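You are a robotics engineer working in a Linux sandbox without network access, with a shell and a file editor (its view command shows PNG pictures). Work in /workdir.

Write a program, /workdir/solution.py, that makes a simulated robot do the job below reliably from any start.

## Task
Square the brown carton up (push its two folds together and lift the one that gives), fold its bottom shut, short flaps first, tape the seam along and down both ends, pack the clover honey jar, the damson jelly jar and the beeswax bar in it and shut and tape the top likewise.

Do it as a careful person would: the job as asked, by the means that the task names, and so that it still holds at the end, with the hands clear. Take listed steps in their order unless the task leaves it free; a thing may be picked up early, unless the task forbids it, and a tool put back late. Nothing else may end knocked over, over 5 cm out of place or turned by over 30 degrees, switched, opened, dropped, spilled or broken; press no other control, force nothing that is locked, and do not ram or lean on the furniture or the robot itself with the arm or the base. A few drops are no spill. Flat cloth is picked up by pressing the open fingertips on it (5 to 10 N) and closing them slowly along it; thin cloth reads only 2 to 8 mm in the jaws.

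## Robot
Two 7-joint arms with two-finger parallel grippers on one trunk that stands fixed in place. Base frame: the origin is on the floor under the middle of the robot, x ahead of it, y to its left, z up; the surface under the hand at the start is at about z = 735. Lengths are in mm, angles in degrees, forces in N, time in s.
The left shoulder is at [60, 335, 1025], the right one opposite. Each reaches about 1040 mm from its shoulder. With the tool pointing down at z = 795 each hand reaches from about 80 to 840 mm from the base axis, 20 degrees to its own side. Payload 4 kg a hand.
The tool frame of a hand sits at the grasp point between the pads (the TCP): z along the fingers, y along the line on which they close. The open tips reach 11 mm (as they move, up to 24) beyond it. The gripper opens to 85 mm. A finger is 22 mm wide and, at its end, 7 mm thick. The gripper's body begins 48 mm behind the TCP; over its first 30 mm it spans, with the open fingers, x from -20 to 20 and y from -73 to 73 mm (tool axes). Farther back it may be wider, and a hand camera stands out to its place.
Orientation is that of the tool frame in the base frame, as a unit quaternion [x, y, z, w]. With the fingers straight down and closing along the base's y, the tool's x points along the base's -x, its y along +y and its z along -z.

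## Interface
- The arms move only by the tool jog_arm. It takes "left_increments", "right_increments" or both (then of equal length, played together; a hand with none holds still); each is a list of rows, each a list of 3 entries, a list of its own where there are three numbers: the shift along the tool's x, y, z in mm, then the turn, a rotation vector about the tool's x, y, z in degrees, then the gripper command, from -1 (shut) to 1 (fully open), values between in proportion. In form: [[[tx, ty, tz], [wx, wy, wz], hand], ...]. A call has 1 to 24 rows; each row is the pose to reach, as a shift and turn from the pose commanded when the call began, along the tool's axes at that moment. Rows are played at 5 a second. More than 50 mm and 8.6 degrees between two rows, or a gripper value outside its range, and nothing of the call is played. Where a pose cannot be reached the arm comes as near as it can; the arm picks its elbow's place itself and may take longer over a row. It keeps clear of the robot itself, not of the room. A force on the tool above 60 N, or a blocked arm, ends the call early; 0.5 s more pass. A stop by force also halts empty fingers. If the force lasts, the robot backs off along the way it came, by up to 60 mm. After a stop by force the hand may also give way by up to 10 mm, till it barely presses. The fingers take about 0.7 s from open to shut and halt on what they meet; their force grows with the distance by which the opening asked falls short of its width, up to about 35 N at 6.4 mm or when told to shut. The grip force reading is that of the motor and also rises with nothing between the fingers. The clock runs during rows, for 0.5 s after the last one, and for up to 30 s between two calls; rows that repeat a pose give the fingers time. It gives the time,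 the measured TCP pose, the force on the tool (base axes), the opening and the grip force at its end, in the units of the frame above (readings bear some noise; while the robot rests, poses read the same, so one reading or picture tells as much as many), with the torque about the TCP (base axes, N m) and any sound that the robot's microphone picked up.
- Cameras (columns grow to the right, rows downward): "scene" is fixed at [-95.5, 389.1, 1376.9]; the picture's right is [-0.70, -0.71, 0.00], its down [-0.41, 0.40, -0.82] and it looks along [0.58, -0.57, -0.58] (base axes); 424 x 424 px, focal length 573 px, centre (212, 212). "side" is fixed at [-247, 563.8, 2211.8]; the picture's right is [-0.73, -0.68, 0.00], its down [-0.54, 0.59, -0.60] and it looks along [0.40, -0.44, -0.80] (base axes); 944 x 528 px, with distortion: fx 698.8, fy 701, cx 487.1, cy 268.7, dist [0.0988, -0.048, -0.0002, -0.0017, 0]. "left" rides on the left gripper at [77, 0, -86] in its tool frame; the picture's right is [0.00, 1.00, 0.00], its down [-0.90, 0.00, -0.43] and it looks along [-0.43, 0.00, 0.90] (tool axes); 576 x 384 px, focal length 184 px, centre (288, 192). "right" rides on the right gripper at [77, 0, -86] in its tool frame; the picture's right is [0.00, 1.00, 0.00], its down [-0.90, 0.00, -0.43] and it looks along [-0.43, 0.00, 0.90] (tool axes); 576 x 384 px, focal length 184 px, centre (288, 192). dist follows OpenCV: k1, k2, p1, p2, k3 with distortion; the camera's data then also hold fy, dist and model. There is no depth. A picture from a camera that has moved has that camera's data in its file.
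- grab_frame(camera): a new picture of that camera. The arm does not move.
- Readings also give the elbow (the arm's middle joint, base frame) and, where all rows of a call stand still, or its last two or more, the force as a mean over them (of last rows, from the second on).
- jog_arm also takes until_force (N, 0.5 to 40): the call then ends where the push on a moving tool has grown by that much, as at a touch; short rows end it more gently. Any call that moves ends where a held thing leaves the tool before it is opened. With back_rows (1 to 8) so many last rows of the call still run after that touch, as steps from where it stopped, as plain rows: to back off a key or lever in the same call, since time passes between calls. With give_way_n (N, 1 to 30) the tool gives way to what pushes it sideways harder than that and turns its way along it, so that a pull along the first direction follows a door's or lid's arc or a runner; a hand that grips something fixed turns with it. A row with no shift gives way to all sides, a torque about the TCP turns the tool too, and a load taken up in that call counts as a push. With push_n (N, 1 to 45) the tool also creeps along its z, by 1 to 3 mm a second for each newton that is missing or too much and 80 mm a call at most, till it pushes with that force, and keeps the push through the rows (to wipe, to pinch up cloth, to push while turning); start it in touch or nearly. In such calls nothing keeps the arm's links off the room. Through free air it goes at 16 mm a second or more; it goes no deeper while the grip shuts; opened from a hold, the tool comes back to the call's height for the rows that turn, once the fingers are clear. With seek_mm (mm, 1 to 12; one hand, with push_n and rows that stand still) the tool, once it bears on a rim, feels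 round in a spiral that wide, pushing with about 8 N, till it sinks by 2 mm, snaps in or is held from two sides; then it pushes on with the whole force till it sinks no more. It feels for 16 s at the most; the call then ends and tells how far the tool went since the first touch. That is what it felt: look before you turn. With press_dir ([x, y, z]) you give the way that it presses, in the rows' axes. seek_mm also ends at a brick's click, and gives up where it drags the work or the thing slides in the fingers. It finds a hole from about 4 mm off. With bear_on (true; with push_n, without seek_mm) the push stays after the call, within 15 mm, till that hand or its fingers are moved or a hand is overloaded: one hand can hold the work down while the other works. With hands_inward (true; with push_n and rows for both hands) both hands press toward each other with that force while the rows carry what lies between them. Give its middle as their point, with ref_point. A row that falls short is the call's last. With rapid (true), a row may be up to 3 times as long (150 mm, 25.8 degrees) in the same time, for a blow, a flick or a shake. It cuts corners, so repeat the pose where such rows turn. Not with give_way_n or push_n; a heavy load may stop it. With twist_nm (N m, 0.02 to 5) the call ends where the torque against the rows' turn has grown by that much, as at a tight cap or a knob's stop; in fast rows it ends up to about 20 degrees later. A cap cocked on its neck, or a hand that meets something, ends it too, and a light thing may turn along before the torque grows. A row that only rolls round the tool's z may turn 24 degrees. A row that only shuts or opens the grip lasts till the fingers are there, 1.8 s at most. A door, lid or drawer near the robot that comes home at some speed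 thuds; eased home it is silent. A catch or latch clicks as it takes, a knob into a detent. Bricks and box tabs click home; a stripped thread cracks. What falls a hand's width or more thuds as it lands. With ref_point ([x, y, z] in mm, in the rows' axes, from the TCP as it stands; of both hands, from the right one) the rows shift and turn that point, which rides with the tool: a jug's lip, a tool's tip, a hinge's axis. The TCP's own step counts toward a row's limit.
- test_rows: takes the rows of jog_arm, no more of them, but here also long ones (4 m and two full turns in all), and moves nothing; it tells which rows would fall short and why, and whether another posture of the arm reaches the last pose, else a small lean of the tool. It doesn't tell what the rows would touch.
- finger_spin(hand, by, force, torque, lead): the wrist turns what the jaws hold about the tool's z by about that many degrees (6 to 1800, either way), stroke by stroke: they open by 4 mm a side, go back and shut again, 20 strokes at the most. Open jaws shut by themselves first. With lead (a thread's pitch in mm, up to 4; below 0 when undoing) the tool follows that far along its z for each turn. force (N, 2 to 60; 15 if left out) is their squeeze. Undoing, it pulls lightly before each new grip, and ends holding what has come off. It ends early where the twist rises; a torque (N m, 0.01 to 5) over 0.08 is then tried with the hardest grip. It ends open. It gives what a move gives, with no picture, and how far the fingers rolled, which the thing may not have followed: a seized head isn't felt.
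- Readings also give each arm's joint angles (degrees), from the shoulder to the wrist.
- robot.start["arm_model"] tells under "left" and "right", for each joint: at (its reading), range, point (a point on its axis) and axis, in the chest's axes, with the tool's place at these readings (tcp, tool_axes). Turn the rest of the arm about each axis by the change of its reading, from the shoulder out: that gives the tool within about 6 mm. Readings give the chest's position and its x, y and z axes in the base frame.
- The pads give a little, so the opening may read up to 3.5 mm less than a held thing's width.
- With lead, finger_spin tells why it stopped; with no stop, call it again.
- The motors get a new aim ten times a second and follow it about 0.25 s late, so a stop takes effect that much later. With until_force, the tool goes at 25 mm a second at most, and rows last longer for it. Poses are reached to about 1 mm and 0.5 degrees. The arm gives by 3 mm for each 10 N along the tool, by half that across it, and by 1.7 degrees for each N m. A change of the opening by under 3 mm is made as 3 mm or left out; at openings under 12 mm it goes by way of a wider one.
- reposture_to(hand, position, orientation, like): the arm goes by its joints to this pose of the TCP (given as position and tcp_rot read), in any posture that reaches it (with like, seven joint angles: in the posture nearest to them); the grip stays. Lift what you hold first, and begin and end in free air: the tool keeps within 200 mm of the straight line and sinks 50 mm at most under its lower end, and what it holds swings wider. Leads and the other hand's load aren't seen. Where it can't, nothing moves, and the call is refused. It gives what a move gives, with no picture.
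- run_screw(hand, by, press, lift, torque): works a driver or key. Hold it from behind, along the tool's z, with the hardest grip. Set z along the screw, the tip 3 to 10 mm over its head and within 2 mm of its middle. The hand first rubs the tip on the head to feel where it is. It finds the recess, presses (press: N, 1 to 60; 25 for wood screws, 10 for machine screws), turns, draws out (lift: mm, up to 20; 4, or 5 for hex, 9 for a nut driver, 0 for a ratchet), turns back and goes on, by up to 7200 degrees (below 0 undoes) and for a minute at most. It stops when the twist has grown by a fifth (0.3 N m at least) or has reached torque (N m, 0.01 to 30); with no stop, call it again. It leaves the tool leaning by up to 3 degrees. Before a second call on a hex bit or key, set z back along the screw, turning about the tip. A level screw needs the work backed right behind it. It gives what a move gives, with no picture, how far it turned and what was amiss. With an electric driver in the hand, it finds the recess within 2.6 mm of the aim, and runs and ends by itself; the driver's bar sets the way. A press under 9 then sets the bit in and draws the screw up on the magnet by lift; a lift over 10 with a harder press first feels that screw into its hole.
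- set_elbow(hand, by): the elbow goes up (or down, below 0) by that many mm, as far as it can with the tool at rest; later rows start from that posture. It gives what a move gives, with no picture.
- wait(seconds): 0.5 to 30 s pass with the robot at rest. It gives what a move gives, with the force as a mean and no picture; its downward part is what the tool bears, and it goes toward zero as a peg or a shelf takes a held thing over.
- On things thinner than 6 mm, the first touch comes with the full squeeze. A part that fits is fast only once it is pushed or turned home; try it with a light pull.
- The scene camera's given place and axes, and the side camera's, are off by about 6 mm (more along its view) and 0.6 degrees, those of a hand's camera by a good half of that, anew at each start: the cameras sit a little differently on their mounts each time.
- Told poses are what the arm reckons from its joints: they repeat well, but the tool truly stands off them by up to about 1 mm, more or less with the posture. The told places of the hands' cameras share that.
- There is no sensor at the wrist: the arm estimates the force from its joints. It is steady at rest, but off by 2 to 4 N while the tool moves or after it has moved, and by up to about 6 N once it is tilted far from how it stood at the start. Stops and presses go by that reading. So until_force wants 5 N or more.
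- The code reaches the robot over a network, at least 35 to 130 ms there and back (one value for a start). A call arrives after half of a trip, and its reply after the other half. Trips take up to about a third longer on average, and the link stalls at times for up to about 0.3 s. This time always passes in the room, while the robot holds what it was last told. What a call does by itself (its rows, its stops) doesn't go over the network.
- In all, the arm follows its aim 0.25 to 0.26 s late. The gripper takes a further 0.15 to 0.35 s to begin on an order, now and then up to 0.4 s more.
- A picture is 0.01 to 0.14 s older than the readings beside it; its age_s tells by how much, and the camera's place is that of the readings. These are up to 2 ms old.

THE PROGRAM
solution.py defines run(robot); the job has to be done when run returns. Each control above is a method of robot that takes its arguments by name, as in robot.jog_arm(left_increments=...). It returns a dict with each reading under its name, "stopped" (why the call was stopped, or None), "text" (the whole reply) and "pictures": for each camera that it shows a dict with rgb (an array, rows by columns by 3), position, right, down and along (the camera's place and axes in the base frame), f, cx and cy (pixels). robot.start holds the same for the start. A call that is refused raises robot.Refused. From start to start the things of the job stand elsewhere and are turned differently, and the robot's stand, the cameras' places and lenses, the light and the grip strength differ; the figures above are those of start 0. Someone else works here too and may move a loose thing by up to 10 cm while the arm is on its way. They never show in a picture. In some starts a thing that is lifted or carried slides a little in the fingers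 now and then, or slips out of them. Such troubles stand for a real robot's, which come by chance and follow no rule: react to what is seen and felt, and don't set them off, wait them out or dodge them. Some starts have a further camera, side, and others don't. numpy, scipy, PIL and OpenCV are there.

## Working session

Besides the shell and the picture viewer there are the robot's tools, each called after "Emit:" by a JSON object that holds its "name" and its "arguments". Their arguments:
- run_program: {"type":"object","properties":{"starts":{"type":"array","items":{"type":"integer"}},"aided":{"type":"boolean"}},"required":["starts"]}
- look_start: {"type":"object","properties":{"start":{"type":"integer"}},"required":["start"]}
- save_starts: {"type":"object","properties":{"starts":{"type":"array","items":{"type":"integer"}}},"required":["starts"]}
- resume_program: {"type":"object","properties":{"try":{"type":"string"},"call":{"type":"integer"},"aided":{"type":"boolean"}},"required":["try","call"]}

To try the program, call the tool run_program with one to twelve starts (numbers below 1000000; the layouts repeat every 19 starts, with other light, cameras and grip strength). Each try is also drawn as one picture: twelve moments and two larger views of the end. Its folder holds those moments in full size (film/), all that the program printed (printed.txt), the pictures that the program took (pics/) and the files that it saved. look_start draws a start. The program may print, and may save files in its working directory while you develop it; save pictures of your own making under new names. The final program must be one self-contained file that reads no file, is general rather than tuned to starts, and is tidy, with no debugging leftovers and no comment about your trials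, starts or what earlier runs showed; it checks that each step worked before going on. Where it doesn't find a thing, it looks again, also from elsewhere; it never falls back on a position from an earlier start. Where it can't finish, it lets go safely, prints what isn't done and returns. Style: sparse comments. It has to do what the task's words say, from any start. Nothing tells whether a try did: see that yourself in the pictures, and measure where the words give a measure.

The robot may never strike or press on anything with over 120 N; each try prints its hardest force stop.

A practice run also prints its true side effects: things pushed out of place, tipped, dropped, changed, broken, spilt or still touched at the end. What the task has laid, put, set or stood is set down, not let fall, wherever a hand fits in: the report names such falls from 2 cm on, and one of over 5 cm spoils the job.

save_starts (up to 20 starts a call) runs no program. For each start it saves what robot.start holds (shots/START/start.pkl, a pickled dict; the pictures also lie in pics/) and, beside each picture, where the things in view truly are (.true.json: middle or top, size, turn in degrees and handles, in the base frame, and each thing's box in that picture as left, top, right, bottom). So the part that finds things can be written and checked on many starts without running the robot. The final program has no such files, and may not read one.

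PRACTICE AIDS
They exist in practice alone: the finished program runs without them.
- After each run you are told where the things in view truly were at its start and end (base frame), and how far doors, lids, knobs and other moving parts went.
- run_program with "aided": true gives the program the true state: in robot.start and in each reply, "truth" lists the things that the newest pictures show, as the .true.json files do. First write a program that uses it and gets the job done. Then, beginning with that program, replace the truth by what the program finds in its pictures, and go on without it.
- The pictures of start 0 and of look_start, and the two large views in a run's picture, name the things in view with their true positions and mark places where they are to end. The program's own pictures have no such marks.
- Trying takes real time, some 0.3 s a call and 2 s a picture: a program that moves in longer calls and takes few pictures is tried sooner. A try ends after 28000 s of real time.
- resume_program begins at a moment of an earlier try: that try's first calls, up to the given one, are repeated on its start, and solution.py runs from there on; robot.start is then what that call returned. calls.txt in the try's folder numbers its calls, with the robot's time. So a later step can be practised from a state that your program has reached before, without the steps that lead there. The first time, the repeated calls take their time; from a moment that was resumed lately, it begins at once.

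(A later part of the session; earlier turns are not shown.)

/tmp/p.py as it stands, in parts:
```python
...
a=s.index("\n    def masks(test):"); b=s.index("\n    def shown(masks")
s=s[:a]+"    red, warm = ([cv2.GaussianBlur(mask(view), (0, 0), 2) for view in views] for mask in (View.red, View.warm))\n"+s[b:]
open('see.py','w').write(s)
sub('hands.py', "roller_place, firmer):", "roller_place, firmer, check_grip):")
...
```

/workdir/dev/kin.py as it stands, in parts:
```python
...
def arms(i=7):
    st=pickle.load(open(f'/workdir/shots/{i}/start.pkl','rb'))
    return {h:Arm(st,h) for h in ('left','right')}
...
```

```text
truly, at the end (base frame, mm): brown carton middle [442.0, -180.0, 737.0], turned -137.0 degrees; clover honey jar middle [380.0, 233.0, 768.0], turned -147.0 degrees; brown carton inside top [412.0, -147.0, 814.0], turned -137.0 degrees; damson jelly jar middle [464.0, 112.0, 768.0], turned -32.0 degrees; beeswax bar middle [619.0, 114.0, 747.0], turned 106.0 degrees; brown carton left wall middle [468.0, -156.0, 744.0], turned to 2.0 degrees (shut 90.0, open 0.0); brown carton back wall middle [331.0, -281.0, 746.0], turned to 178.0 degrees (shut 90.0, open 0.0); brown carton left top flap middle [525.0, -219.0, 744.0], turned to 0.0 degrees (shut 90.0, open 0.0); brown carton back bottom flap middle [271.0, -216.0, 746.0], turned to 0.0 degrees (shut 90.0, open 0.0); brown carton left bottom flap middle [410.0, -94.0, 744.0], turned to 0.0 degrees (shut 90.0, open 0.0); brown carton front top flap middle [502.0, -245.0, 737.0], turned to 0.0 degrees (shut 90.0, open 0.0); brown carton front bottom flap middle [382.0, -114.0, 737.0], turned to 0.0 degrees (shut 90.0, open 0.0); brown carton back top flap middle [391.0, -347.0, 746.0], turned to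 0.0 degrees (shut 90.0, open 0.0); carton leaflet middle [723.0, -201.0, 868.0], turned -85.0 degrees; red tape gun middle [540.0, -620.0, 764.0], turned 5.0 degrees
truly, parts that move: brown carton back top flap turns from 90 (shut) to 0 (open) degrees: 0 at the start, 0 to 0 on the way, 0 at the end; brown carton front top flap turns from 90 (shut) to 0 (open) degrees: 0 at the start, 0 to 0 on the way, 0 at the end; brown carton back wall turns from 90 (shut) to 0 (open) degrees: 178 at the start, 178 to 178 on the way, 178 at the end; brown carton left top flap turns from 90 (shut) to 0 (open) degrees: 0 at the start, 0 to 0 on the way, 0 at the end; brown carton left wall turns from 90 (shut) to 0 (open) degrees: 2 at the start, 2 to 2 on the way, 2 at the end; brown carton back bottom flap turns from 90 (shut) to 0 (open) degrees: 0 at the start, 0 to 0 on the way, 0 at the end; brown carton front bottom flap turns from 90 (shut) to 0 (open) degrees: 0 at the start, 0 to 0 on the way, 0 at the end; brown carton left bottom flap turns from 90 (shut) to 0 (open) degrees: 0 at the start, 0 to 0 on the way, 0 at the end
Traceback (most recent call last):
  File "solution.py", line 1811, in run
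    t = time.time(); _run(Counting(robot)); print('real', round(time.time() - t))
                     ~~~~^^^^^^^^^^^^^^^^^
  File "solution.py", line 1707, in run
    Job(robot).run()
    ~~~~~~~~~~~~~~^^
  File "solution.py", line 1837, in shuffle
    hands.drag_flat([flat] + b.flat_way(flat, step)); b.things[FLAT] = step; self.park()
    ~~~~~~~~~~~~~~~^^^^^^^^^^^^^^^^^^^^^^^^^^^^^^^^^
  File "solution.py", line 921, in drag_flat
    self.both(on, *[(frame, TABLE + 5) for frame in way[1:]], step=12, turn=4)
    ~~~~~~~~~^^^^^^^^^^^^^^^^^^^^^^^^^^^^^^^^^^^^^^^^^^^^^^^^^^^^^^^^^^^^^^^^^
  File "solution.py", line 271, in both
    self.move({h: [pose(h, *a) for a in args] for h in HANDS}, **options)
    ~~~~~~~~~^^^^^^^^^^^^^^^^^^^^^^^^^^^^^^^^^^^^^^^^^^^^^^^^^^^^^^^^^^^^
  File "solution.py", line 264, in move
    raise Trouble(stopped)
<run_path>.Trouble: the right hand is out of reach

start 118: the program crashed; ended at 233 s after 132 calls; force stops 0; side effects: none; picture: runs/073_start118/film.png
truly, at the start (base frame, mm): brown carton middle [368.0, -175.0, 737.0], turned -92.0 degrees; clover honey jar middle [254.0, 26.0, 768.0], turned -52.0 degrees; brown carton inside top [324.0, -174.0, 813.0], turned -92.0 degrees; damson jelly jar middle [498.0, 52.0, 768.0], turned -81.0 degrees; beeswax bar middle [360.0, 75.0, 747.0], turned 131.0 degrees; brown carton back top flap middle [452.0, -328.0, 746.0], turned to 0.0 degrees (shut 90.0, open 0.0); brown carton back wall middle [363.0, -325.0, 746.0], turned to 178.0 degrees (shut 90.0, open 0.0); brown carton right top flap middle [447.0, -363.0, 739.0], turned to -0.0 degrees (shut 90.0, open 0.0); brown carton right wall middle [362.0, -361.0, 739.0], turned to 2.0 degrees (shut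 90.0, open 0.0); brown carton back bottom flap middle [274.0, -322.0, 746.0], turned to 0.0 degrees (shut 90.0, open 0.0); brown carton right bottom flap middle [277.0, -357.0, 739.0], turned to -0.0 degrees (shut 90.0, open 0.0); brown carton front top flap middle [457.0, -179.0, 737.0], turned to 0.0 degrees (shut 90.0, open 0.0); carton leaflet middle [711.0, -269.0, 868.0], turned -88.0 degrees; brown carton left top flap middle [454.0, -143.0, 743.0], turned to 0.0 degrees (shut 90.0, open 0.0); brown carton left wall middle [370.0, -140.0, 743.0], turned to 2.0 degrees (shut 90.0, open 0.0); red tape gun middle [394.0, -581.0, 764.0], turned 23.0 degrees
truly, at the end (base frame, mm): brown carton middle [323.0, -241.0, 737.0], turned 10.0 degrees; clover honey jar middle [340.0, 274.0, 768.0], turned -52.0 degrees; brown carton inside top [330.0, -285.0, 813.0], turned 10.0 degrees; damson jelly jar middle [541.0, 114.0, 768.0], turned -81.0 degrees; beeswax bar middle [400.0, 155.0, 747.0], turned 131.0 degrees; brown carton back wall middle [471.0, -216.0, 746.0], turned to 178.0 degrees (shut 90.0, open 0.0); brown carton right wall middle [506.0, -210.0, 739.0], turned to 2.0 degrees (shut 90.0, open 0.0); brown carton left wall middle [288.0, -247.0, 743.0], turned to 2.0 degrees (shut 90.0, open 0.0); brown carton back top flap middle [456.0, -129.0, 746.0], turned to 0.0 degrees (shut 90.0, open 0.0); brown carton right top flap middle [491.0, -127.0, 739.0], turned to -0.0 degrees (shut 90.0, open 0.0); brown carton right bottom flap middle [520.0, -294.0, 739.0], turned to -0.0 degrees (shut 90.0, open 0.0); brown carton back bottom flap middle [486.0, -304.0, 746.0], turned to 0.0 degrees (shut 90.0, open 0.0); brown carton left bottom flap middle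 [303.0, -331.0, 743.0], turned to 0.0 degrees (shut 90.0, open 0.0); brown carton left top flap middle [274.0, -163.0, 743.0], turned to 0.0 degrees (shut 90.0, open 0.0); brown carton front bottom flap middle [338.0, -329.0, 737.0], turned to 0.1 degrees (shut 90.0, open 0.0); brown carton front top flap middle [308.0, -154.0, 737.0], turned to 0.0 degrees (shut 90.0, open 0.0)
truly, parts that move: brown carton back top flap turns from 90 (shut) to 0 (open) degrees: 0 at the start, 0 to 0 on the way, 0 at the end; brown carton back wall turns from 90 (shut) to 0 (open) degrees: 178 at the start, 178 to 178 on the way, 178 at the end; brown carton right top flap turns from 90 (shut) to 0 (open) degrees: -0 at the start, -0 to -0 on the way, -0 at the end; brown carton right wall turns from 90 (shut) to 0 (open) degrees: 2 at the start, 2 to 2 on the way, 2 at the end; brown carton back bottom flap turns from 90 (shut) to 0 (open) degrees: 0 at the start, 0 to 0 on the way, 0 at the end; brown carton right bottom flap turns from 90 (shut) to 0 (open) degrees: -0 at the start, -0 to -0 on the way, -0 at the end; brown carton front top flap turns from 90 (shut) to 0 (open) degrees: 0 at the start, 0 to 0 on the way, 0 at the end; brown carton left top flap turns from 90 (shut) to 0 (open) degrees: 0 at the start, 0 to 0 on the way, 0 at the end
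Traceback (most recent call last):
  File "solution.py", line 1811, in run
    t = time.time(); _run(Counting(robot)); print('real', round(time.time() - t))
                     ~~~~^^^^^^^^^^^^^^^^^
  File "solution.py", line 1707, in run
    Job(robot).run()
    ~~~~~~~~~~~~~~^^
  File "solution.py", line 1837, in shuffle
    hands.drag_flat([flat] + b.flat_way(flat, step)); b.things[FLAT] = step; self.park()
    ~~~~~~~~~~~~~~~^^^^^^^^^^^^^^^^^^^^^^^^^^^^^^^^^
  File "solution.py", line 917, in drag_flat
    self.both(on, (way[0], TABLE + 200), (way[0], TABLE + 40))
    ~~~~~~~~~^^^^^^^^^^^^^^^^^^^^^^^^^^^^^^^^^^^^^^^^^^^^^^^^^
  File "solution.py", line 271, in both
    self.move({h: [pose(h, *a) for a in args] for h in HANDS}, **options)
    ~~~~~~~~~^^^^^^^^^^^^^^^^^^^^^^^^^^^^^^^^^^^^^^^^^^^^^^^^^^^^^^^^^^^^
  File "solution.py", line 264, in move
    raise Trouble(stopped)
<run_path>.Trouble: the right hand is out of reach

start 120: the program crashed; ended at 139 s after 70 calls; force stops 0; side effects: none; picture: runs/073_start120/film.png
truly, at the start (base frame, mm): brown carton middle [392.0, 60.0, 737.0], turned -90.0 degrees; clover honey jar middle [414.0, 227.0, 768.0], turned 62.0 degrees; brown carton inside top [347.0, 60.0, 813.0], turned -90.0 degrees; damson jelly jar middle [560.0, 214.0, 768.0], turned 101.0 degrees; beeswax bar middle [678.0, 147.0, 747.0], turned -32.0 degrees; brown carton back top flap middle [480.0, -91.0, 746.0], turned to 0.0 degrees (shut 90.0, open 0.0); brown carton back wall middle [391.0, -90.0, 746.0], turned to 178.0 degrees (shut 90.0, open 0.0); brown carton right top flap middle [476.0, -126.0, 739.0], turned to -0.0 degrees (shut 90.0, open 0.0); brown carton right wall middle [391.0, -126.0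, 739.0], turned to 2.0 degrees (shut 90.0, open 0.0); brown carton back bottom flap middle [302.0, -90.0, 746.0], turned to 0.0 degrees (shut 90.0, open 0.0); brown carton front top flap middle [481.0, 59.0, 737.0], turned to 0.0 degrees (shut 90.0, open 0.0); brown carton right bottom flap middle [306.0, -125.0, 739.0], turned to -0.0 degrees (shut 90.0, open 0.0); brown carton left top flap middle [477.0, 94.0, 743.0], turned to 0.0 degrees (shut 90.0, open 0.0); brown carton left wall middle [392.0, 95.0, 743.0], turned to 2.0 degrees (shut 90.0, open 0.0); brown carton front bottom flap middle [303.0, 60.0, 737.0], turned to 0.0 degrees (shut 90.0, open 0.0); brown carton left bottom flap middle [307.0, 95.0, 743.0], turned to 0.0 degrees (shut 90.0, open 0.0)
truly, at the end (base frame, mm): clover honey jar middle [414.0, 227.0, 768.0], turned 62.0 degrees; brown carton inside top [518.0, -196.0, 813.0], turned 177.0 degrees; damson jelly jar middle [560.0, 214.0, 768.0], turned 101.0 degrees; beeswax bar middle [678.0, 147.0, 747.0], turned -32.0 degrees; brown carton left wall middle [551.0, -242.0, 743.0], turned to 2.0 degrees (shut 90.0, open 0.0); brown carton left top flap middle [546.0, -327.0, 743.0], turned to 0.0 degrees (shut 90.0, open 0.0); brown carton back wall middle [366.0, -232.0, 746.0], turned to 178.0 degrees (shut 90.0, open 0.0); brown carton left bottom flap middle [555.0, -157.0, 743.0], turned to 0.0 degrees (shut 90.0, open 0.0); brown carton front top flap middle [511.0, -329.0, 737.0], turned to 0.0 degrees (shut 90.0, open 0.0); brown carton front bottom flap middle [521.0, -151.0, 737.0], turned to 0.0 degrees (shut 90.0, open 0.0); brown carton back bottom flap middle [371.0, -143.0, 746.0], turned to 0.0 degrees (shut 90.0, open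 0.0); brown carton back top flap middle [362.0, -321.0, 746.0], turned to 0.0 degrees (shut 90.0, open 0.0); brown carton right top flap middle [327.0, -315.0, 739.0], turned to -0.0 degrees (shut 90.0, open 0.0); carton leaflet middle [792.0, -161.0, 868.0], turned -79.0 degrees; red tape gun middle [539.0, -620.0, 764.0], turned 15.0 degrees
truly, parts that move: brown carton back top flap turns from 90 (shut) to 0 (open) degrees: 0 at the start, 0 to 0 on the way, 0 at the end; brown carton back wall turns from 90 (shut) to 0 (open) degrees: 178 at the start, 178 to 178 on the way, 178 at the end; brown carton right top flap turns from 90 (shut) to 0 (open) degrees: -0 at the start, -0 to -0 on the way, -0 at the end; brown carton right wall turns from 90 (shut) to 0 (open) degrees: 2 at the start, 2 to 2 on the way, 2 at the end; brown carton back bottom flap turns from 90 (shut) to 0 (open) degrees: 0 at the start, 0 to 0 on the way, 0 at the end; brown carton front top flap turns from 90 (shut) to 0 (open) degrees: 0 at the start, 0 to 0 on the way, 0 at the end; brown carton right bottom flap turns from 90 (shut) to 0 (open) degrees: -0 at the start, -0 to -0 on the way, -0 at the end; brown carton left top flap turns from 90 (shut) to 0 (open) degrees: 0 at the start, 0 to 0 on the way, 0 at the end
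Traceback (most recent call last):
  File "solution.py", line 1811, in run
    t = time.time(); _run(Counting(robot)); print('real', round(time.time() - t))
                     ~~~~^^^^^^^^^^^^^^^^^
  File "solution.py", line 1707, in run
    Job(robot).run()
    ~~~~~~~~~~~~~~^^
  File "solution.py", line 1837, in shuffle
    hands.drag_flat([flat] + b.flat_way(flat, step)); b.things[FLAT] = step; self.park()
                                                                             ~~~~~~~~~^^
  File "solution.py", line 1245, in park
    hands.rise(SAFE)
    ~~~~~~~~~~^^^^^^
  File "solution.py", line 279, in rise
    self.move(ways, **options)
    ~~~~~~~~~^^^^^^^^^^^^^^^^^
  File "solution.py", line 264, in move
    raise Trouble(stopped)
<run_path>.Trouble: the left hand is out of reach

start 121: the program ran to its end; ended at 1272 s after 649 calls; force stops 0; side effects: none; picture: runs/073_start121/film.png
truly, at the start (base frame, mm): brown carton middle [412.0, -151.0, 737.0], turned -90.0 degrees; clover honey jar middle [482.0, 173.0, 768.0], turned -95.0 degrees; brown carton inside top [367.0, -151.0, 813.0], turned -90.0 degrees; damson jelly jar middle [558.0, 68.0, 768.0], turned 1.0 degrees; beeswax bar middle [346.0, 61.0, 747.0], turned 84.0 degrees; brown carton back top flap middle [500.0, -302.0, 746.0], turned to 0.0 degrees (shut 90.0, open 0.0); brown carton right top flap middle [495.0, -337.0, 739.0], turned to -0.0 degrees (shut 90.0, open 0.0); brown carton back wall middle [411.0, -301.0, 746.0], turned to 178.0 degrees (shut 90.0, open 0.0); red tape gun middle [444.0, -513.0, 764.0], turned 5.0 degrees; carton leaflet middle [759.0, -200.0, 868.0], turned -90.0 degrees; brown carton front top flap middle [501.0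, -152.0, 737.0], turned to 0.0 degrees (shut 90.0, open 0.0); brown carton back bottom flap middle [322.0, -300.0, 746.0], turned to 0.0 degrees (shut 90.0, open 0.0); brown carton left top flap middle [497.0, -117.0, 743.0], turned to 0.0 degrees (shut 90.0, open 0.0); brown carton left wall middle [412.0, -116.0, 743.0], turned to 2.0 degrees (shut 90.0, open 0.0); brown carton front bottom flap middle [323.0, -150.0, 737.0], turned to 0.0 degrees (shut 90.0, open 0.0); brown carton left bottom flap middle [327.0, -115.0, 743.0], turned to 0.0 degrees (shut 90.0, open 0.0)
truly, at the end (base frame, mm): brown carton middle [515.0, -173.0, 787.0], turned -67.0 degrees; clover honey jar middle [414.0, -131.0, 775.0], turned -57.0 degrees; brown carton inside top [444.0, -203.0, 743.0], turned -67.0 degrees; damson jelly jar middle [477.0, -277.0, 775.0], turned 9.0 degrees; beeswax bar middle [446.0, -205.0, 754.0], turned 113.0 degrees; brown carton right top flap middle [473.0, -275.0, 834.0], turned to 90.0 degrees (shut 90.0, open 0.0); red tape gun middle [494.0, -507.0, 764.0], turned 29.0 degrees; brown carton right wall middle [489.0, -309.0, 787.0], turned to 87.5 degrees (shut 90.0, open 0.0); brown carton back top flap middle [411.0, -224.0, 838.0], turned to 90.3 degrees (shut 90.0, open 0.0); brown carton left top flap middle [418.0, -138.0, 834.0], turned to 90.0 degrees (shut 90.0, open 0.0); brown carton front top flap middle [480.0, -188.0, 838.0], turned to 90.3 degrees (shut 90.0, open 0.0); brown carton left wall middle [402.0, -103.0, 787.0], turned to 87.5 degrees (shut 90.0, open 0.0); brown carton back wall middle [376.0, -239.0, 787.0], turned to 92.5 degrees (shut 90.0, open 0.0); brown carton back bottom flap middle [411.0, -224.0, 737.0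], turned to 90.0 degrees (shut 90.0, open 0.0); brown carton left bottom flap middle [418.0, -138.0, 740.0], turned to 89.7 degrees (shut 90.0, open 0.0); brown carton front bottom flap middle [480.0, -188.0, 737.0], turned to 90.0 degrees (shut 90.0, open 0.0)
truly, parts that move: brown carton back top flap turns from 90 (shut) to 0 (open) degrees: 0 at the start, 0 to 90.3 on the way, 90.3 at the end; brown carton right top flap turns from 90 (shut) to 0 (open) degrees: -0 at the start, -0 to 111.6 on the way, 90 at the end; brown carton back wall turns from 90 (shut) to 0 (open) degrees: 178 at the start, 46.9 to 178 on the way, 92.5 at the end; brown carton front top flap turns from 90 (shut) to 0 (open) degrees: 0 at the start, -0.3 to 90.9 on the way, 90.3 at the end; brown carton back bottom flap turns from 90 (shut) to 0 (open) degrees: 0 at the start, 0 to 90.3 on the way, 90 at the end; brown carton left top flap turns from 90 (shut) to 0 (open) degrees: 0 at the start, 0 to 111.9 on the way, 90 at the end; brown carton left wall turns from 90 (shut) to 0 (open) degrees: 2 at the start, 2 to 133.1 on the way, 87.5 at the end; brown carton front bottom flap turns from 90 (shut) to 0 (open) degrees: 0 at the start, 0 to 90.3 on the way, 90 at the end
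shuffled 106 {'flat': (435, -241, 101), 'tape': (494, -507, 29), 'clov': (680, 212, -2), 'dams': (505, 259, -1), 'bees': (348, -35, 74)} 332.0
Done.
real 2055

start 122: the program ran to its end; ended at 1340 s after 661 calls; force stops 0; side effects: none; picture: runs/073_start122/film.png
truly, at the start (base frame, mm): brown carton middle [345.0, -27.0, 737.0], turned -76.0 degrees; clover honey jar middle [443.0, 163.0, 768.0], turned -12.0 degrees; brown carton inside top [302.0, -38.0, 813.0], turned -76.0 degrees; damson jelly jar middle [595.0, -20.0, 768.0], turned -171.0 degrees; beeswax bar middle [561.0, 97.0, 747.0], turned 168.0 degrees; brown carton back top flap middle [468.0, -151.0, 746.0], turned to 0.0 degrees (shut 90.0, open 0.0); brown carton back wall middle [382.0, -172.0, 746.0], turned to 178.0 degrees (shut 90.0, open 0.0); brown carton left top flap middle [419.0, 28.0, 743.0], turned to 0.0 degrees (shut 90.0, open 0.0); brown carton right top flap middle [472.0, -186.0, 739.0], turned to -0.0 degrees (shut 90.0, open 0.0); brown carton right wall middle [390.0, -207.0, 739.0], turned to 2.0 degrees (shut 90.0, open 0.0); brown carton front top flap middle [431.0, -5.0, 737.0], turned to 0.0 degrees (shut 90.0, open 0.0); brown carton back bottom flap middle [295.0, -194.0, 746.0], turned to 0.0 degrees (shut 90.0, open 0.0); brown carton left wall middle [337.0, 7.0, 743.0], turned to 2.0 degrees (shut 90.0, open 0.0); brown carton right bottom flap middle [308.0, -227.0, 739.0], turned to -0.0 degrees (shut 90.0, open 0.0); carton leaflet middle [748.0, -127.0, 868.0], turned -92.0 degrees; brown carton front bottom flap middle [259.0, -49.0, 737.0], turned to 0.0 degrees (shut 90.0, open 0.0)
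truly, at the end (base frame, mm): brown carton middle [515.0, -174.0, 787.0], turned -67.0 degrees; clover honey jar middle [414.0, -133.0, 775.0], turned -5.0 degrees; brown carton inside top [444.0, -204.0, 743.0], turned -67.0 degrees; damson jelly jar middle [473.0, -277.0, 775.0], turned -163.0 degrees; beeswax bar middle [445.0, -207.0, 754.0], turned -67.0 degrees; brown carton right top flap middle [472.0, -275.0, 834.0], turned to 90.0 degrees (shut 90.0, open 0.0); brown carton right wall middle [489.0, -310.0, 787.0], turned to 87.5 degrees (shut 90.0, open 0.0); red tape gun middle [548.0, -539.0, 764.0], turned 17.0 degrees; brown carton back top flap middle [411.0, -225.0, 838.0], turned to 90.3 degrees (shut 90.0, open 0.0); brown carton left top flap middle [418.0, -138.0, 834.0], turned to 90.0 degrees (shut 90.0, open 0.0); brown carton front top flap middle [479.0, -189.0, 838.0], turned to 90.3 degrees (shut 90.0, open 0.0); brown carton left wall middle [402.0, -104.0, 787.0], turned to 87.5 degrees (shut 90.0, open 0.0); brown carton back wall middle [376.0, -240.0, 787.0], turned to 92.5 degrees (shut 90.0, open 0.0); brown carton right bottom flap middle [472.0, -275.0, 740.0], turned to 89.7 degrees (shut 90.0, open 0.0); brown carton back bottom flap middle [411.0, -225.0, 737.0], turned to 90.0 degrees (shut 90.0, open 0.0); brown carton left bottom flap middle [418.0, -138.0, 740.0], turned to 89.7 degrees (shut 90.0, open 0.0)
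truly, parts that move: brown carton back top flap turns from 90 (shut) to 0 (open) degrees: 0 at the start, -0.1 to 90.3 on the way, 90.3 at the end; brown carton back wall turns from 90 (shut) to 0 (open) degrees: 178 at the start, 46.3 to 178 on the way, 92.5 at the end; brown carton left top flap turns from 90 (shut) to 0 (open) degrees: 0 at the start, 0 to 112.1 on the way, 90 at the end; brown carton right top flap turns from 90 (shut) to 0 (open) degrees: -0 at the start, -0 to 111 on the way, 90 at the end; brown carton right wall turns from 90 (shut) to 0 (open) degrees: 2 at the start, 2 to 133.7 on the way, 87.5 at the end; brown carton front top flap turns from 90 (shut) to 0 (open) degrees: 0 at the start, 0 to 90.9 on the way, 90.3 at the end; brown carton back bottom flap turns from 90 (shut) to 0 (open) degrees: 0 at the start, 0 to 90.4 on the way, 90 at the end; brown carton left wall turns from 90 (shut) to 0 (open) degrees: 2 at the start, 2 to 133.7 on the way, 87.5 at the end
shuffled 101 {'flat': (419, -241, 98), 'tape': (547, -539, 17), 'clov': (305, 179, -1), 'dams': (435, 219, 1), 'bees': (487, -36, 31)} 317.3
Done.
real 2111

start 124: the program ran to its end; ended at 1262 s after 636 calls; force stops 0; side effects: none; picture: runs/073_start124/film.png
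truly, at the start (base frame, mm): brown carton middle [417.0, -99.0, 737.0], turned -63.0 degrees; clover honey jar middle [469.0, 111.0, 768.0], turned 164.0 degrees; brown carton inside top [378.0, -119.0, 813.0], turned -63.0 degrees; damson jelly jar middle [293.0, 125.0, 768.0], turned 174.0 degrees; beeswax bar middle [527.0, 252.0, 747.0], turned 30.0 degrees; brown carton back wall middle [486.0, -232.0, 746.0], turned to 178.0 degrees (shut 90.0, open 0.0); brown carton back bottom flap middle [406.0, -273.0, 746.0], turned to 0.0 degrees (shut 90.0, open 0.0); brown carton left wall middle [401.0, -68.0, 743.0], turned to 2.0 degrees (shut 90.0, open 0.0); brown carton front bottom flap middle [338.0, -139.0, 737.0], turned to 0.0 degrees (shut 90.0, open 0.0); brown carton left bottom flap middle [326.0, -106.0, 743.0], turned to 0.0 degrees (shut 90.0, open 0.0); brown carton right wall middle [502.0, -264.0, 739.0], turned to 2.0 degrees (shut 90.0, open 0.0); brown carton back top flap middle [565.0, -192.0, 746.0], turned to 0.0 degrees (shut 90.0, open 0.0); brown carton right bottom flap middle [426.0, -302.0, 739.0], turned to -0.0 degrees (shut 90.0, open 0.0); brown carton front top flap middle [496.0, -58.0, 737.0], turned to 0.0 degrees (shut 90.0, open 0.0); brown carton left top flap middle [477.0, -29.0, 743.0], turned to 0.0 degrees (shut 90.0, open 0.0); brown carton right top flap middle [577.0, -225.0, 739.0], turned to -0.0 degrees (shut 90.0, open 0.0)
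truly, at the end (base frame, mm): brown carton middle [516.0, -173.0, 787.0], turned -67.0 degrees; clover honey jar middle [417.0, -135.0, 775.0], turned 176.0 degrees; brown carton inside top [445.0, -203.0, 743.0], turned -67.0 degrees; damson jelly jar middle [478.0, -278.0, 775.0], turned -178.0 degrees; beeswax bar middle [447.0, -207.0, 754.0], turned 113.0 degrees; brown carton right top flap middle [474.0, -275.0, 834.0], turned to 90.0 degrees (shut 90.0, open 0.0); red tape gun middle [494.0, -522.0, 764.0], turned 16.0 degrees; brown carton right wall middle [490.0, -309.0, 787.0], turned to 87.5 degrees (shut 90.0, open 0.0); brown carton back top flap middle [412.0, -224.0, 838.0], turned to 90.3 degrees (shut 90.0, open 0.0); brown carton left top flap middle [419.0, -138.0, 834.0], turned to 90.0 degrees (shut 90.0, open 0.0); brown carton front top flap middle [481.0, -188.0, 838.0], turned to 90.0 degrees (shut 90.0, open 0.0); brown carton left wall middle [403.0, -103.0, 787.0], turned to 87.5 degrees (shut 90.0, open 0.0); brown carton back wall middle [377.0, -239.0, 787.0], turned to 92.5 degrees (shut 90.0, open 0.0); brown carton right bottom flap middle [474.0, -275.0, 740.0], turned to 89.7 degrees (shut 90.0, open 0.0); brown carton back bottom flap middle [412.0, -224.0, 737.0], turned to 90.0 degrees (shut 90.0, open 0.0); brown carton left bottom flap middle [419.0, -138.0, 740.0], turned to 89.7 degrees (shut 90.0, open 0.0)
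truly, parts that move: brown carton back wall turns from 90 (shut) to 0 (open) degrees: 178 at the start, 47.1 to 178 on the way, 92.5 at the end; brown carton back bottom flap turns from 90 (shut) to 0 (open) degrees: 0 at the start, 0 to 90.3 on the way, 90 at the end; brown carton left wall turns from 90 (shut) to 0 (open) degrees: 2 at the start, 2 to 132.9 on the way, 87.5 at the end; brown carton front bottom flap turns from 90 (shut) to 0 (open) degrees: 0 at the start, 0 to 90.3 on the way, 90 at the end; brown carton left bottom flap turns from 90 (shut) to 0 (open) degrees: 0 at the start, 0 to 149.2 on the way, 89.7 at the end; brown carton right wall turns from 90 (shut) to 0 (open) degrees: 2 at the start, 2 to 132.9 on the way, 87.5 at the end; brown carton back top flap turns from 90 (shut) to 0 (open) degrees: 0 at the start, -0.2 to 90.3 on the way, 90.3 at the end; brown carton right bottom flap turns from 90 (shut) to 0 (open) degrees: -0 at the start, -0 to 147.5 on the way, 89.7 at the end
shuffled 72 {'flat': (433, -239, 68), 'tape': (494, -522, 16), 'clov': (507, 133, 0), 'dams': (555, 1, 1), 'bees': (296, 109, 73)} 273.9
Trouble at "pack the clover honey jar": stopped in row 4 (left hand): the held thing left the tool; the commanded pose is now the measured one
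Done.
real 2040

start 126: the program crashed; ended at 137 s after 79 calls; force stops 0; side effects: none; picture: runs/073_start126/film.png
truly, at the start (base frame, mm): brown carton middle [343.0, -1.0, 737.0], turned -69.0 degrees; clover honey jar middle [313.0, 308.0, 768.0], turned 173.0 degrees; brown carton inside top [302.0, -17.0, 813.0], turned -69.0 degrees; damson jelly jar middle [415.0, 241.0, 768.0], turned -74.0 degrees; beeswax bar middle [520.0, 132.0, 747.0], turned 82.0 degrees; brown carton back top flap middle [480.0, -109.0, 746.0], turned to 0.0 degrees (shut 90.0, open 0.0); brown carton back wall middle [397.0, -141.0, 746.0], turned to 178.0 degrees (shut 90.0, open 0.0); carton leaflet middle [684.0, -97.0, 868.0], turned -92.0 degrees; brown carton right top flap middle [489.0, -143.0, 739.0], turned to -0.0 degrees (shut 90.0, open 0.0); brown carton right wall middle [410.0, -173.0, 739.0], turned to 2.0 degrees (shut 90.0, open 0.0); brown carton front top flap middle [426.0, 31.0, 737.0], turned to 0.0 degrees (shut 90.0, open 0.0); brown carton left top flap middle [410.0, 63.0, 743.0], turned to 0.0 degrees (shut 90.0, open 0.0); brown carton back bottom flap middle [314.0, -172.0, 746.0], turned to 0.0 degrees (shut 90.0, open 0.0); brown carton left wall middle [331.0, 32.0, 743.0], turned to 2.0 degrees (shut 90.0, open 0.0); brown carton right bottom flap middle [331.0, -204.0, 739.0], turned to -0.0 degrees (shut 90.0, open 0.0); brown carton front bottom flap middle [261.0, -33.0, 737.0], turned to 0.0 degrees (shut 90.0, open 0.0)
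truly, at the end (base frame, mm): clover honey jar middle [313.0, 308.0, 768.0], turned 173.0 degrees; brown carton inside top [325.0, -179.0, 813.0], turned -55.0 degrees; damson jelly jar middle [415.0, 241.0, 768.0], turned -74.0 degrees; beeswax bar middle [520.0, 132.0, 747.0], turned 82.0 degrees; brown carton left top flap middle [412.0, -77.0, 743.0], turned to 0.0 degrees (shut 90.0, open 0.0); brown carton left wall middle [342.0, -125.0, 743.0], turned to 2.0 degrees (shut 90.0, open 0.0); brown carton back wall middle [447.0, -277.0, 746.0], turned to 178.0 degrees (shut 90.0, open 0.0); brown carton right wall middle [467.0, -306.0, 739.0], turned to 2.0 degrees (shut 90.0, open 0.0); brown carton front top flap middle [435.0, -104.0, 737.0], turned to 0.0 degrees (shut 90.0, open 0.0); brown carton back bottom flap middle [374.0, -328.0, 746.0], turned to 0.0 degrees (shut 90.0, open 0.0); brown carton right bottom flap middle [397.0, -355.0, 739.0], turned to -0.0 degrees (shut 90.0, open 0.0); brown carton back top flap middle [520.0, -227.0, 746.0], turned to -0.9 degrees (shut 90.0, open 0.0); brown carton right top flap middle [537.0, -258.0, 739.0], turned to -0.0 degrees (shut 90.0, open 0.0); brown carton left bottom flap middle [272.0, -174.0, 743.0], turned to 0.4 degrees (shut 90.0, open 0.0); brown carton front bottom flap middle [289.0, -205.0, 737.0], turned to -0.0 degrees (shut 90.0, open 0.0); carton leaflet middle [700.0, -93.0, 868.0], turned -88.0 degrees
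truly, parts that move: brown carton back top flap turns from 90 (shut) to 0 (open) degrees: 0 at the start, -0.9 to 0 on the way, -0.9 at the end; brown carton back wall turns from 90 (shut) to 0 (open) degrees: 178 at the start, 178 to 178 on the way, 178 at the end; brown carton right top flap turns from 90 (shut) to 0 (open) degrees: -0 at the start, -0 to -0 on the way, -0 at the end; brown carton right wall turns from 90 (shut) to 0 (open) degrees: 2 at the start, 2 to 2 on the way, 2 at the end; brown carton front top flap turns from 90 (shut) to 0 (open) degrees: 0 at the start, 0 to 0 on the way, 0 at the end; brown carton left top flap turns from 90 (shut) to 0 (open) degrees: 0 at the start, 0 to 0 on the way, 0 at the end; brown carton back bottom flap turns from 90 (shut) to 0 (open) degrees: 0 at the start, 0 to 0 on the way, 0 at the end; brown carton left wall turns from 90 (shut) to 0 (open) degrees: 2 at the start, 2 to 2 on the way, 2 at the end
Traceback (most recent call last):
  File "solution.py", line 1811, in run
    t = time.time(); _run(Counting(robot)); print('real', round(time.time() - t))
                     ~~~~^^^^^^^^^^^^^^^^^
  File "solution.py", line 1707, in run
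    Job(robot).run()
    ~~~~~~~~~~~~~~^^
  File "solution.py", line 1837, in shuffle
    hands.drag_flat([flat] + b.flat_way(flat, step)); b.things[FLAT] = step; self.park()
    ~~~~~~~~~~~~~~~^^^^^^^^^^^^^^^^^^^^^^^^^^^^^^^^^
  File "solution.py", line 917, in drag_flat
    self.both(on, (way[0], TABLE + 200), (way[0], TABLE + 40))
    ~~~~~~~~~^^^^^^^^^^^^^^^^^^^^^^^^^^^^^^^^^^^^^^^^^^^^^^^^^
  File "solution.py", line 271, in both
    self.move({h: [pose(h, *a) for a in args] for h in HANDS}, **options)
    ~~~~~~~~~^^^^^^^^^^^^^^^^^^^^^^^^^^^^^^^^^^^^^^^^^^^^^^^^^^^^^^^^^^^^
  File "solution.py", line 264, in move
    raise Trouble(stopped)
<run_path>.Trouble: the right hand is out of reach

start 128: the program ran to its end; ended at 1220 s after 623 calls; force stops 0; side effects: none; picture: runs/073_start128/film.png
truly, at the start (base frame, mm): clover honey jar middle [436.0, 174.0, 768.0], turned -170.0 degrees; brown carton inside top [310.0, -205.0, 813.0], turned -17.0 degrees; damson jelly jar middle [426.0, 15.0, 768.0], turned -87.0 degrees; beeswax bar middle [337.0, 189.0, 747.0], turned 137.0 degrees; brown carton right bottom flap middle [476.0, -296.0, 739.0], turned to -0.0 degrees (shut 90.0, open 0.0); brown carton back bottom flap middle [441.0, -290.0, 746.0], turned to 0.0 degrees (shut 90.0, open 0.0); brown carton right wall middle [500.0, -215.0, 739.0], turned to 2.0 degrees (shut 90.0, open 0.0); brown carton back wall middle [466.0, -205.0, 746.0], turned to 178.0 degrees (shut 90.0, open 0.0); red tape gun middle [387.0, -609.0, 764.0], turned 11.0 degrees; brown carton back top flap middle [492.0, -120.0, 746.0], turned to 0.0 degrees (shut 90.0, open 0.0); carton leaflet middle [723.0, -143.0, 868.0], turned -97.0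 degrees; brown carton right top flap middle [524.0, -133.0, 739.0], turned to -0.0 degrees (shut 90.0, open 0.0); brown carton front bottom flap middle [297.0, -247.0, 737.0], turned to 0.0 degrees (shut 90.0, open 0.0); brown carton front top flap middle [348.0, -77.0, 737.0], turned to 0.0 degrees (shut 90.0, open 0.0); brown carton left top flap middle [313.0, -71.0, 743.0], turned to 0.0 degrees (shut 90.0, open 0.0); brown carton left bottom flap middle [265.0, -233.0, 743.0], turned to 0.0 degrees (shut 90.0, open 0.0)
truly, at the end (base frame, mm): brown carton middle [515.0, -174.0, 787.0], turned -67.0 degrees; clover honey jar middle [415.0, -136.0, 775.0], turned -103.0 degrees; brown carton inside top [444.0, -204.0, 743.0], turned -67.0 degrees; damson jelly jar middle [475.0, -279.0, 775.0], turned -94.0 degrees; beeswax bar middle [444.0, -205.0, 754.0], turned 113.0 degrees; brown carton right top flap middle [473.0, -275.0, 834.0], turned to 90.0 degrees (shut 90.0, open 0.0); red tape gun middle [525.0, -523.0, 764.0], turned 35.0 degrees; brown carton right wall middle [489.0, -310.0, 787.0], turned to 87.5 degrees (shut 90.0, open 0.0); brown carton back top flap middle [411.0, -225.0, 838.0], turned to 90.2 degrees (shut 90.0, open 0.0); brown carton left top flap middle [418.0, -138.0, 834.0], turned to 90.0 degrees (shut 90.0, open 0.0); brown carton front top flap middle [480.0, -189.0, 838.0], turned to 90.3 degrees (shut 90.0, open 0.0); brown carton left wall middle [402.0, -104.0, 787.0], turned to 87.5 degrees (shut 90.0, open 0.0); brown carton back wall middle [376.0, -239.0, 787.0], turned to 92.5 degrees (shut 90.0, open 0.0); brown carton right bottom flap middle [473.0, -275.0, 740.0], turned to 89.7 degrees (shut 90.0, open 0.0);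 brown carton back bottom flap middle [411.0, -225.0, 737.0], turned to 90.0 degrees (shut 90.0, open 0.0); brown carton left bottom flap middle [418.0, -138.0, 740.0], turned to 89.7 degrees (shut 90.0, open 0.0)
truly, parts that move: brown carton right bottom flap turns from 90 (shut) to 0 (open) degrees: -0 at the start, -0 to 148.4 on the way, 89.7 at the end; brown carton back bottom flap turns from 90 (shut) to 0 (open) degrees: 0 at the start, 0 to 90.3 on the way, 90 at the end; brown carton right wall turns from 90 (shut) to 0 (open) degrees: 2 at the start, 2 to 133.3 on the way, 87.5 at the end; brown carton back wall turns from 90 (shut) to 0 (open) degrees: 178 at the start, 46.7 to 178 on the way, 92.5 at the end; brown carton back top flap turns from 90 (shut) to 0 (open) degrees: 0 at the start, -0.9 to 90.3 on the way, 90.2 at the end; brown carton right top flap turns from 90 (shut) to 0 (open) degrees: -0 at the start, -0 to 111.1 on the way, 90 at the end; brown carton front bottom flap turns from 90 (shut) to 0 (open) degrees: 0 at the start, 0 to 90.3 on the way, 90 at the end; brown carton front top flap turns from 90 (shut) to 0 (open) degrees: 0 at the start, 0 to 90.9 on the way, 90.3 at the end
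shuffled 72 {'flat': (395, -183, 73), 'tape': (524, -523, 35), 'clov': (571, 105, -5), 'dams': (563, 227, 0), 'bees': (407, 251, -68)} 249.3
Trouble at "tape the top": stopped in row 10 (right hand): the held thing left the tool; the commanded pose is now the measured one
Done.
real 1916
```

```bash
cd /workdir; cp sol072.py solution.py; for s in 114 117 118 120 126; do echo "== $s"; grep -v "^   ST\|find [cdbt]" runs/073_start$s/log.txt | tail -9 | cut -c1-210; done; sed -n 1,60p dev/kin.py
```

```text
== 114
   find flat carton 484.2 -181.1 -10.1 sk -0.0 fits 0.99 seen 1.00
[press] t=143.5 n=92
   l [502.7 -82.6 769. ] lag [0.3 0.2 3.7] F [-2.8  1.5  8.5] T [0.1 0.  0.1] 0.0 17 61 -41 76 32 50 130
   r [ 466.6 -279.6  771.1] lag [ 0.5 -0.2  5.8] F [-3.4 -4.8 13.5] T [ 0.4 -0.  -0.1] 0.0 -44 66 -72 116 72 52 106
[parked] t=157.8 n=97
   l [ 470.   130.2 1065.1] lag [0.  0.2 0.1] F [-0.3 -0.7  0. ] T [ 0.1  0.1 -0.1] 85.1 8 22 -27 78 10 82 55
   r [ 470.  -469.8 1065.6] lag [0.  0.2 0.6] F [-2.3 -0.7 -0.5] T [ 0.1 -0.2 -0. ] 85.1 -54 26 -56 81 21 84 89
   find flat carton 404.4 -244.4 -65.0 sk 0.0 fits 0.97 seen 1.00
   NOTE ['right hand out of reach, approached as far as the arm can: row 17 (row 17: joint 4 at its end (1 is at the shoulder); short by 20.0 mm and 0.0 degrees)']
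== 117
   r [ 497.7 -641.4  764.2] lag [ 0.  -0.3  1.2] F [ 0.1  0.2 -1.2] T [ 0.2 -0.2 -0. ] 22.1 -49 52 -23 87 24 46 22
[parked] t=123.5 n=82
   l [ 469.7  129.7 1065.1] lag [-0.3 -0.3  0.1] F [-0.4 -1.7  0.5] T [ 0.3 -0.1  0.1] 85.3 9 22 -25 77 9 82 56
   r [ 469.6 -470.1 1064.4] lag [-0.4 -0.1 -0.6] F [ 0.1  1.1 -0.3] T [ 0.  -0.2 -0. ] 85.3 -53 25 -53 82 20 83 91
   find flat carton 384.6 -200.8 -10.6 sk 0.0 fits 0.96 seen 1.00
[press] t=142.5 n=92
   l [ 403.5 -102.4  770.1] lag [0.  0.2 4.8] F [-2.1  2.3 10.1] T [-0.1 -0.2  0.3] 0.0 23 55 -40 90 35 40 117
   r [ 365.7 -299.1  770.9] lag [ 0.1 -0.1  5.6] F [-2.  -0.3 17.6] T [-0.1  0.1  0.2] 0.0 -28 36 -30 135 30 11 145
   NOTE ['right hand out of reach, approached as far as the arm can: row 12 (row 12: joint 4 at its end (1 is at the shoulder); short by 6.0 mm and 0.0 degrees)']
== 118
   find flat carton 383.4 -247.1 52.9 sk -0.0 fits 1.00 seen 1.00
[press] t=206.3 n=123
   l [ 303.5 -188.   770.4] lag [ 0.2 -0.8  4.4] F [0.5 0.7 9.8] T [0.3 0.4 0.2] 0.0 47 55 -38 90 57 47 44
   r [ 464.1 -307.3  771.7] lag [ 0.7 -0.3  5.7] F [-1.5 -1.9 14.8] T [-0.1  0.3  0.2] 0.0 -37 62 -63 102 52 62 159
[parked] t=217.1 n=127
   l [ 469.8  131.1 1065.1] lag [-0.2  1.1  0.1] F [-0.1 -2.4  0.3] T [ 0.3  0.1 -0.1] 85.3 -0 25 -42 77 16 84 50
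   r [ 469.3 -471.  1065.1] lag [-0.7 -1.   0.1] F [-0.5 -2.1 -0.9] T [0.1 0.1 0. ] 85.3 -52 24 -50 82 18 83 92
   find flat carton 397.8 -226.9 99.7 sk -0.0 fits 1.00 seen 1.00
   NOTE ['right hand out of reach, approached as far as the arm can: row 17 (row 17: joint 4 at its end (1 is at the shoulder); short by 30.0 mm and 0.0 degrees)']
== 120
   r [ 393.7 -117.7  770.6] lag [0.1 0.2 5.6] F [ 0.2 -2.6 10.5] T [-0.1  0.1  0.2] 0.0 -20 69 -77 122 81 57 76
[parked] t=113.2 n=60
   l [ 469.7  130.  1065.2] lag [-0.3  0.   0.2] F [-0.7  0.6  2.6] T [-0.1 -0.2 -0.1] 85.1 16 21 -15 77 6 82 59
   r [ 470.3 -470.2 1065.5] lag [ 0.3 -0.2  0.5] F [ 0.4 -0.4 -1.6] T [ 0.1 -0.1  0. ] 85.1 -54 26 -55 81 21 84 90
   find flat carton 450.0 -230.3 -56.9 sk 0.0 fits 0.90 seen 1.00
[press] t=130.8 n=67
   l [ 531.6 -173.1  770.6] lag [ 0.  -0.5  5.1] F [-2.6  2.6  8.9] T [-0.  -0.1  0. ] 0.0 28 68 -35 52 22 59 140
   r [ 366.5 -284.1  771.5] lag [0.5 0.5 5.2] F [-1.  -1.4 13.2] T [0.  0.1 0.1] 0.0 -1 31 -5 142 34 -5 132
   NOTE ['left hand out of reach, approached as far as the arm can: row 5 (row 5: joint 4 at its end (1 is at the shoulder); short by 22.0 mm and 0.0 degrees)']
== 126
[press] t=112.4 n=67
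   l [ 309.  -130.1  769.5] lag [-0.1 -0.1  3.6] F [-0.3 -0.5  7.1] T [0.4 0.3 0.1] 0.0 55 44 -15 102 36 28 59
   r [ 427.3 -291.2  771.4] lag [ 0.3 -0.2  5.5] F [-2.1 -1.8 14.5] T [0.1 0.1 0.1] 0.0 -42 73 -79 110 65 72 144
[parked] t=124.2 n=71
   l [ 470.3  130.  1065.2] lag [0.3 0.  0.2] F [-0.1 -1.2  0.7] T [ 0.2  0.1 -0.1] 85.1 19 20 -10 78 3 82 61
   r [ 470.4 -470.3 1065.1] lag [ 0.4 -0.3  0.1] F [ 1.5 -0.1 -0.4] T [-0.   0.2 -0. ] 85.1 -60 32 -70 81 30 88 81
   find flat carton 403.9 -216.4 34.8 sk -0.0 fits 0.97 seen 0.78
   find flat carton 404.2 -216.6 34.6 sk -0.0 fits 0.98 seen 1.00
   NOTE ['right hand out of reach, approached as far as the arm can: row 5 (row 5: joint 1, 7 at its end (1 is at the shoulder); short by 9.0 mm and 8.0 degrees)']
import numpy as np, math, pickle
from scipy.spatial.transform import Rotation as Rot
def skew(a): return np.array([[0,-a[2],a[1]],[a[2],0,-a[0]],[-a[1],a[0],0.]])
class Arm:
    def __init__(s, start, h):
        m = start['arm_model'][h]
        o = np.array(start['chest position']); A = np.array(start['chest axes']).T
        s.q0 = np.array(m['at']); s.lim = np.array(m['range'])
        s.pt = np.array(m['point']) @ A.T + o
        ax = np.array(m['axis']) @ A.T; s.ax = ax/np.linalg.norm(ax,axis=1)[:,None]
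        s.K = [skew(a) for a in s.ax]; s.K2=[k@k for k in s.K]
        s.p = A @ np.array(m['tcp']) + o
        s.R = Rot.from_matrix(A @ np.array(m['tool_axes']).T).as_matrix()
    def fk(s, q):
        R = np.eye(3); t = np.zeros(3); pts = []; axs = []
        for i, d in enumerate(np.radians(np.asarray(q) - s.q0)):
            pts.append(R @ s.pt[i] + t); axs.append(R @ s.ax[i])
            Ri = np.eye(3) + math.sin(d) * s.K[i] + (1 - math.cos(d)) * s.K2[i]
            t = t + R @ (s.pt[i] - Ri @ s.pt[i]); R = R @ Ri
        return R @ s.p + t, R @ s.R, np.array(pts), np.array(axs)
    def ik(s, p, R, q, it=60, pref=None, margin=2):
        q = np.array(q, float)
        for k in range(it):
            pc, Rc, pts, axs = s.fk(q)
            e = np.r_[(p - pc) / 300, Rot.from_matrix(R @ Rc.T).as_rotvec()]
            if np.linalg.norm(e) < 1e-3 and (pref is None or k>20): break
            J = np.vstack([np.cross(axs, pc - pts).T / 300, axs.T])
            free=np.ones(7)
            for _ in range(3):
                Jf=J*free
                Ji = Jf.T @ np.linalg.inv(Jf @ Jf.T + 1e-3 * np.eye(6))
                dq = Ji @ e
                if pref is not None and k<it-8: dq += free*((np.eye(7) - Ji @ Jf) @ (np.radians(pref - q) * .15*free))
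                dq = np.degrees(dq); dq *= min(1, 20 / (np.abs(dq).max() + 1e-9))
                bad=((q+dq<s.lim[:,0]+margin)&(q<=s.lim[:,0]+margin+1e-6))|((q+dq>s.lim[:,1]-margin)&(q>=s.lim[:,1]-margin-1e-6))
                if not (bad&(free>0)).any(): break
                free[bad]=0
            q = np.clip(q + dq, s.lim[:, 0] + margin, s.lim[:, 1] - margin)
        pc, Rc, pts, axs = s.fk(q)
        return q, np.linalg.norm(p - pc) + 5 * math.degrees(Rot.from_matrix(R @ Rc.T).magnitude())
    def all_ik(s, p, R, n=30, seed=0):
        rng=np.random.default_rng(seed); out=[]
        for i in range(n):
            q=s.q0 if i==0 else rng.uniform(s.lim[:,0]*.7,s.lim[:,1]*.7)
            q,e=s.ik(p,R,q)
            if e<2: out.append(q)
        return out
def arms(i=7):
    st=pickle.load(open(f'/workdir/shots/{i}/start.pkl','rb'))
    return {h:Arm(st,h) for h in ('left','right')}
if __name__=='__main__':
    np.set_printoptions(precision=1, suppress=True, linewidth=200)
    A=arms()
    print(A['right'].fk([-17.4, 49.2, -63.6, 81.8, 67.6, 60.0, 122.3])[0], [696.8, -201.0, 957.0])
    for h in A:
        p,R,pts,axs=A[h].fk(np.zeros(7)); print(h,p,R,pts,axs,sep='\n')
```

```bash
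cd /workdir/dev; python - <<'E'
from kin import *
A = arms(12)
for h in A: print(h, A[h].lim.tolist())
E
tail -4 ../runs/073_start126/calls.txt; grep -n "NOTE" ../runs/073_start1{15,21,22,24,28}/log.txt | grep -v "elbow\|Elbow" | cut -c9-200 | head; grep -h "joint [0-9, ]* at its end" ../runs/06[57]*/log.txt | sed 's/.*\(left\|right\) hand.*\(joint [0-9, ]* at its end\).*/\1 \2/' | sort | uniq -c; python - <<'E'
import cv2, glob
fs = sorted(glob.glob('/workdir/runs/073_start126/film/*.png'))[-3:]
cv2.imwrite('/workdir/v/a.png', cv2.hconcat([cv2.resize(cv2.imread(f), (400, 400)) for f in fs])); print(fs)
E
```

```text
left [[-175.0, 175.0], [-126.0, 126.0], [-175.0, 175.0], [2.0, 145.0], [-175.0, 175.0], [-117.0, 117.0], [-175.0, 175.0]]
right [[-175.0, 175.0], [-126.0, 126.0], [-175.0, 175.0], [2.0, 145.0], [-175.0, 175.0], [-117.0, 117.0], [-175.0, 175.0]]
76 130.4 s wait
77 130.5 s grab_frame
78 134.7 s jog_arm
79 136.7 s jog_arm
073_start115/log.txt:1:   NOTE ['left hand out of reach, approached as far as the arm can: row 7 (row 7: joint 6, 7 at its end (1 is at the shoulder); short by 8.0 mm and 2.0 degrees)']
073_start115/log.txt:4:   NOTE ['left hand out of reach, approached as far as the arm can: row 1 (row 1: joint 6, 7 at its end (1 is at the shoulder); short by 28.0 mm and 0.0 degrees)']
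073_start128/log.txt:1:   NOTE ['right hand out of reach, approached as far as the arm can: row 10 (row 10: joint 6, 7 at its end (1 is at the shoulder); short by 7.0 mm and 6.0 degrees)']
073_start128/log.txt:4:   NOTE ['right hand out of reach, approached as far as the arm can: row 1 (row 1: joint 6, 7 at its end (1 is at the shoulder); short by 10.0 mm and 0.0 degrees)']
      3 left joint 6 at its end
      6 left joint 6, 7 at its end
      8 right joint 6, 7 at its end
['/workdir/runs/073_start126/film/09_110s.png', '/workdir/runs/073_start126/film/10_124s.png', '/workdir/runs/073_start126/film/11_137s.png']
```

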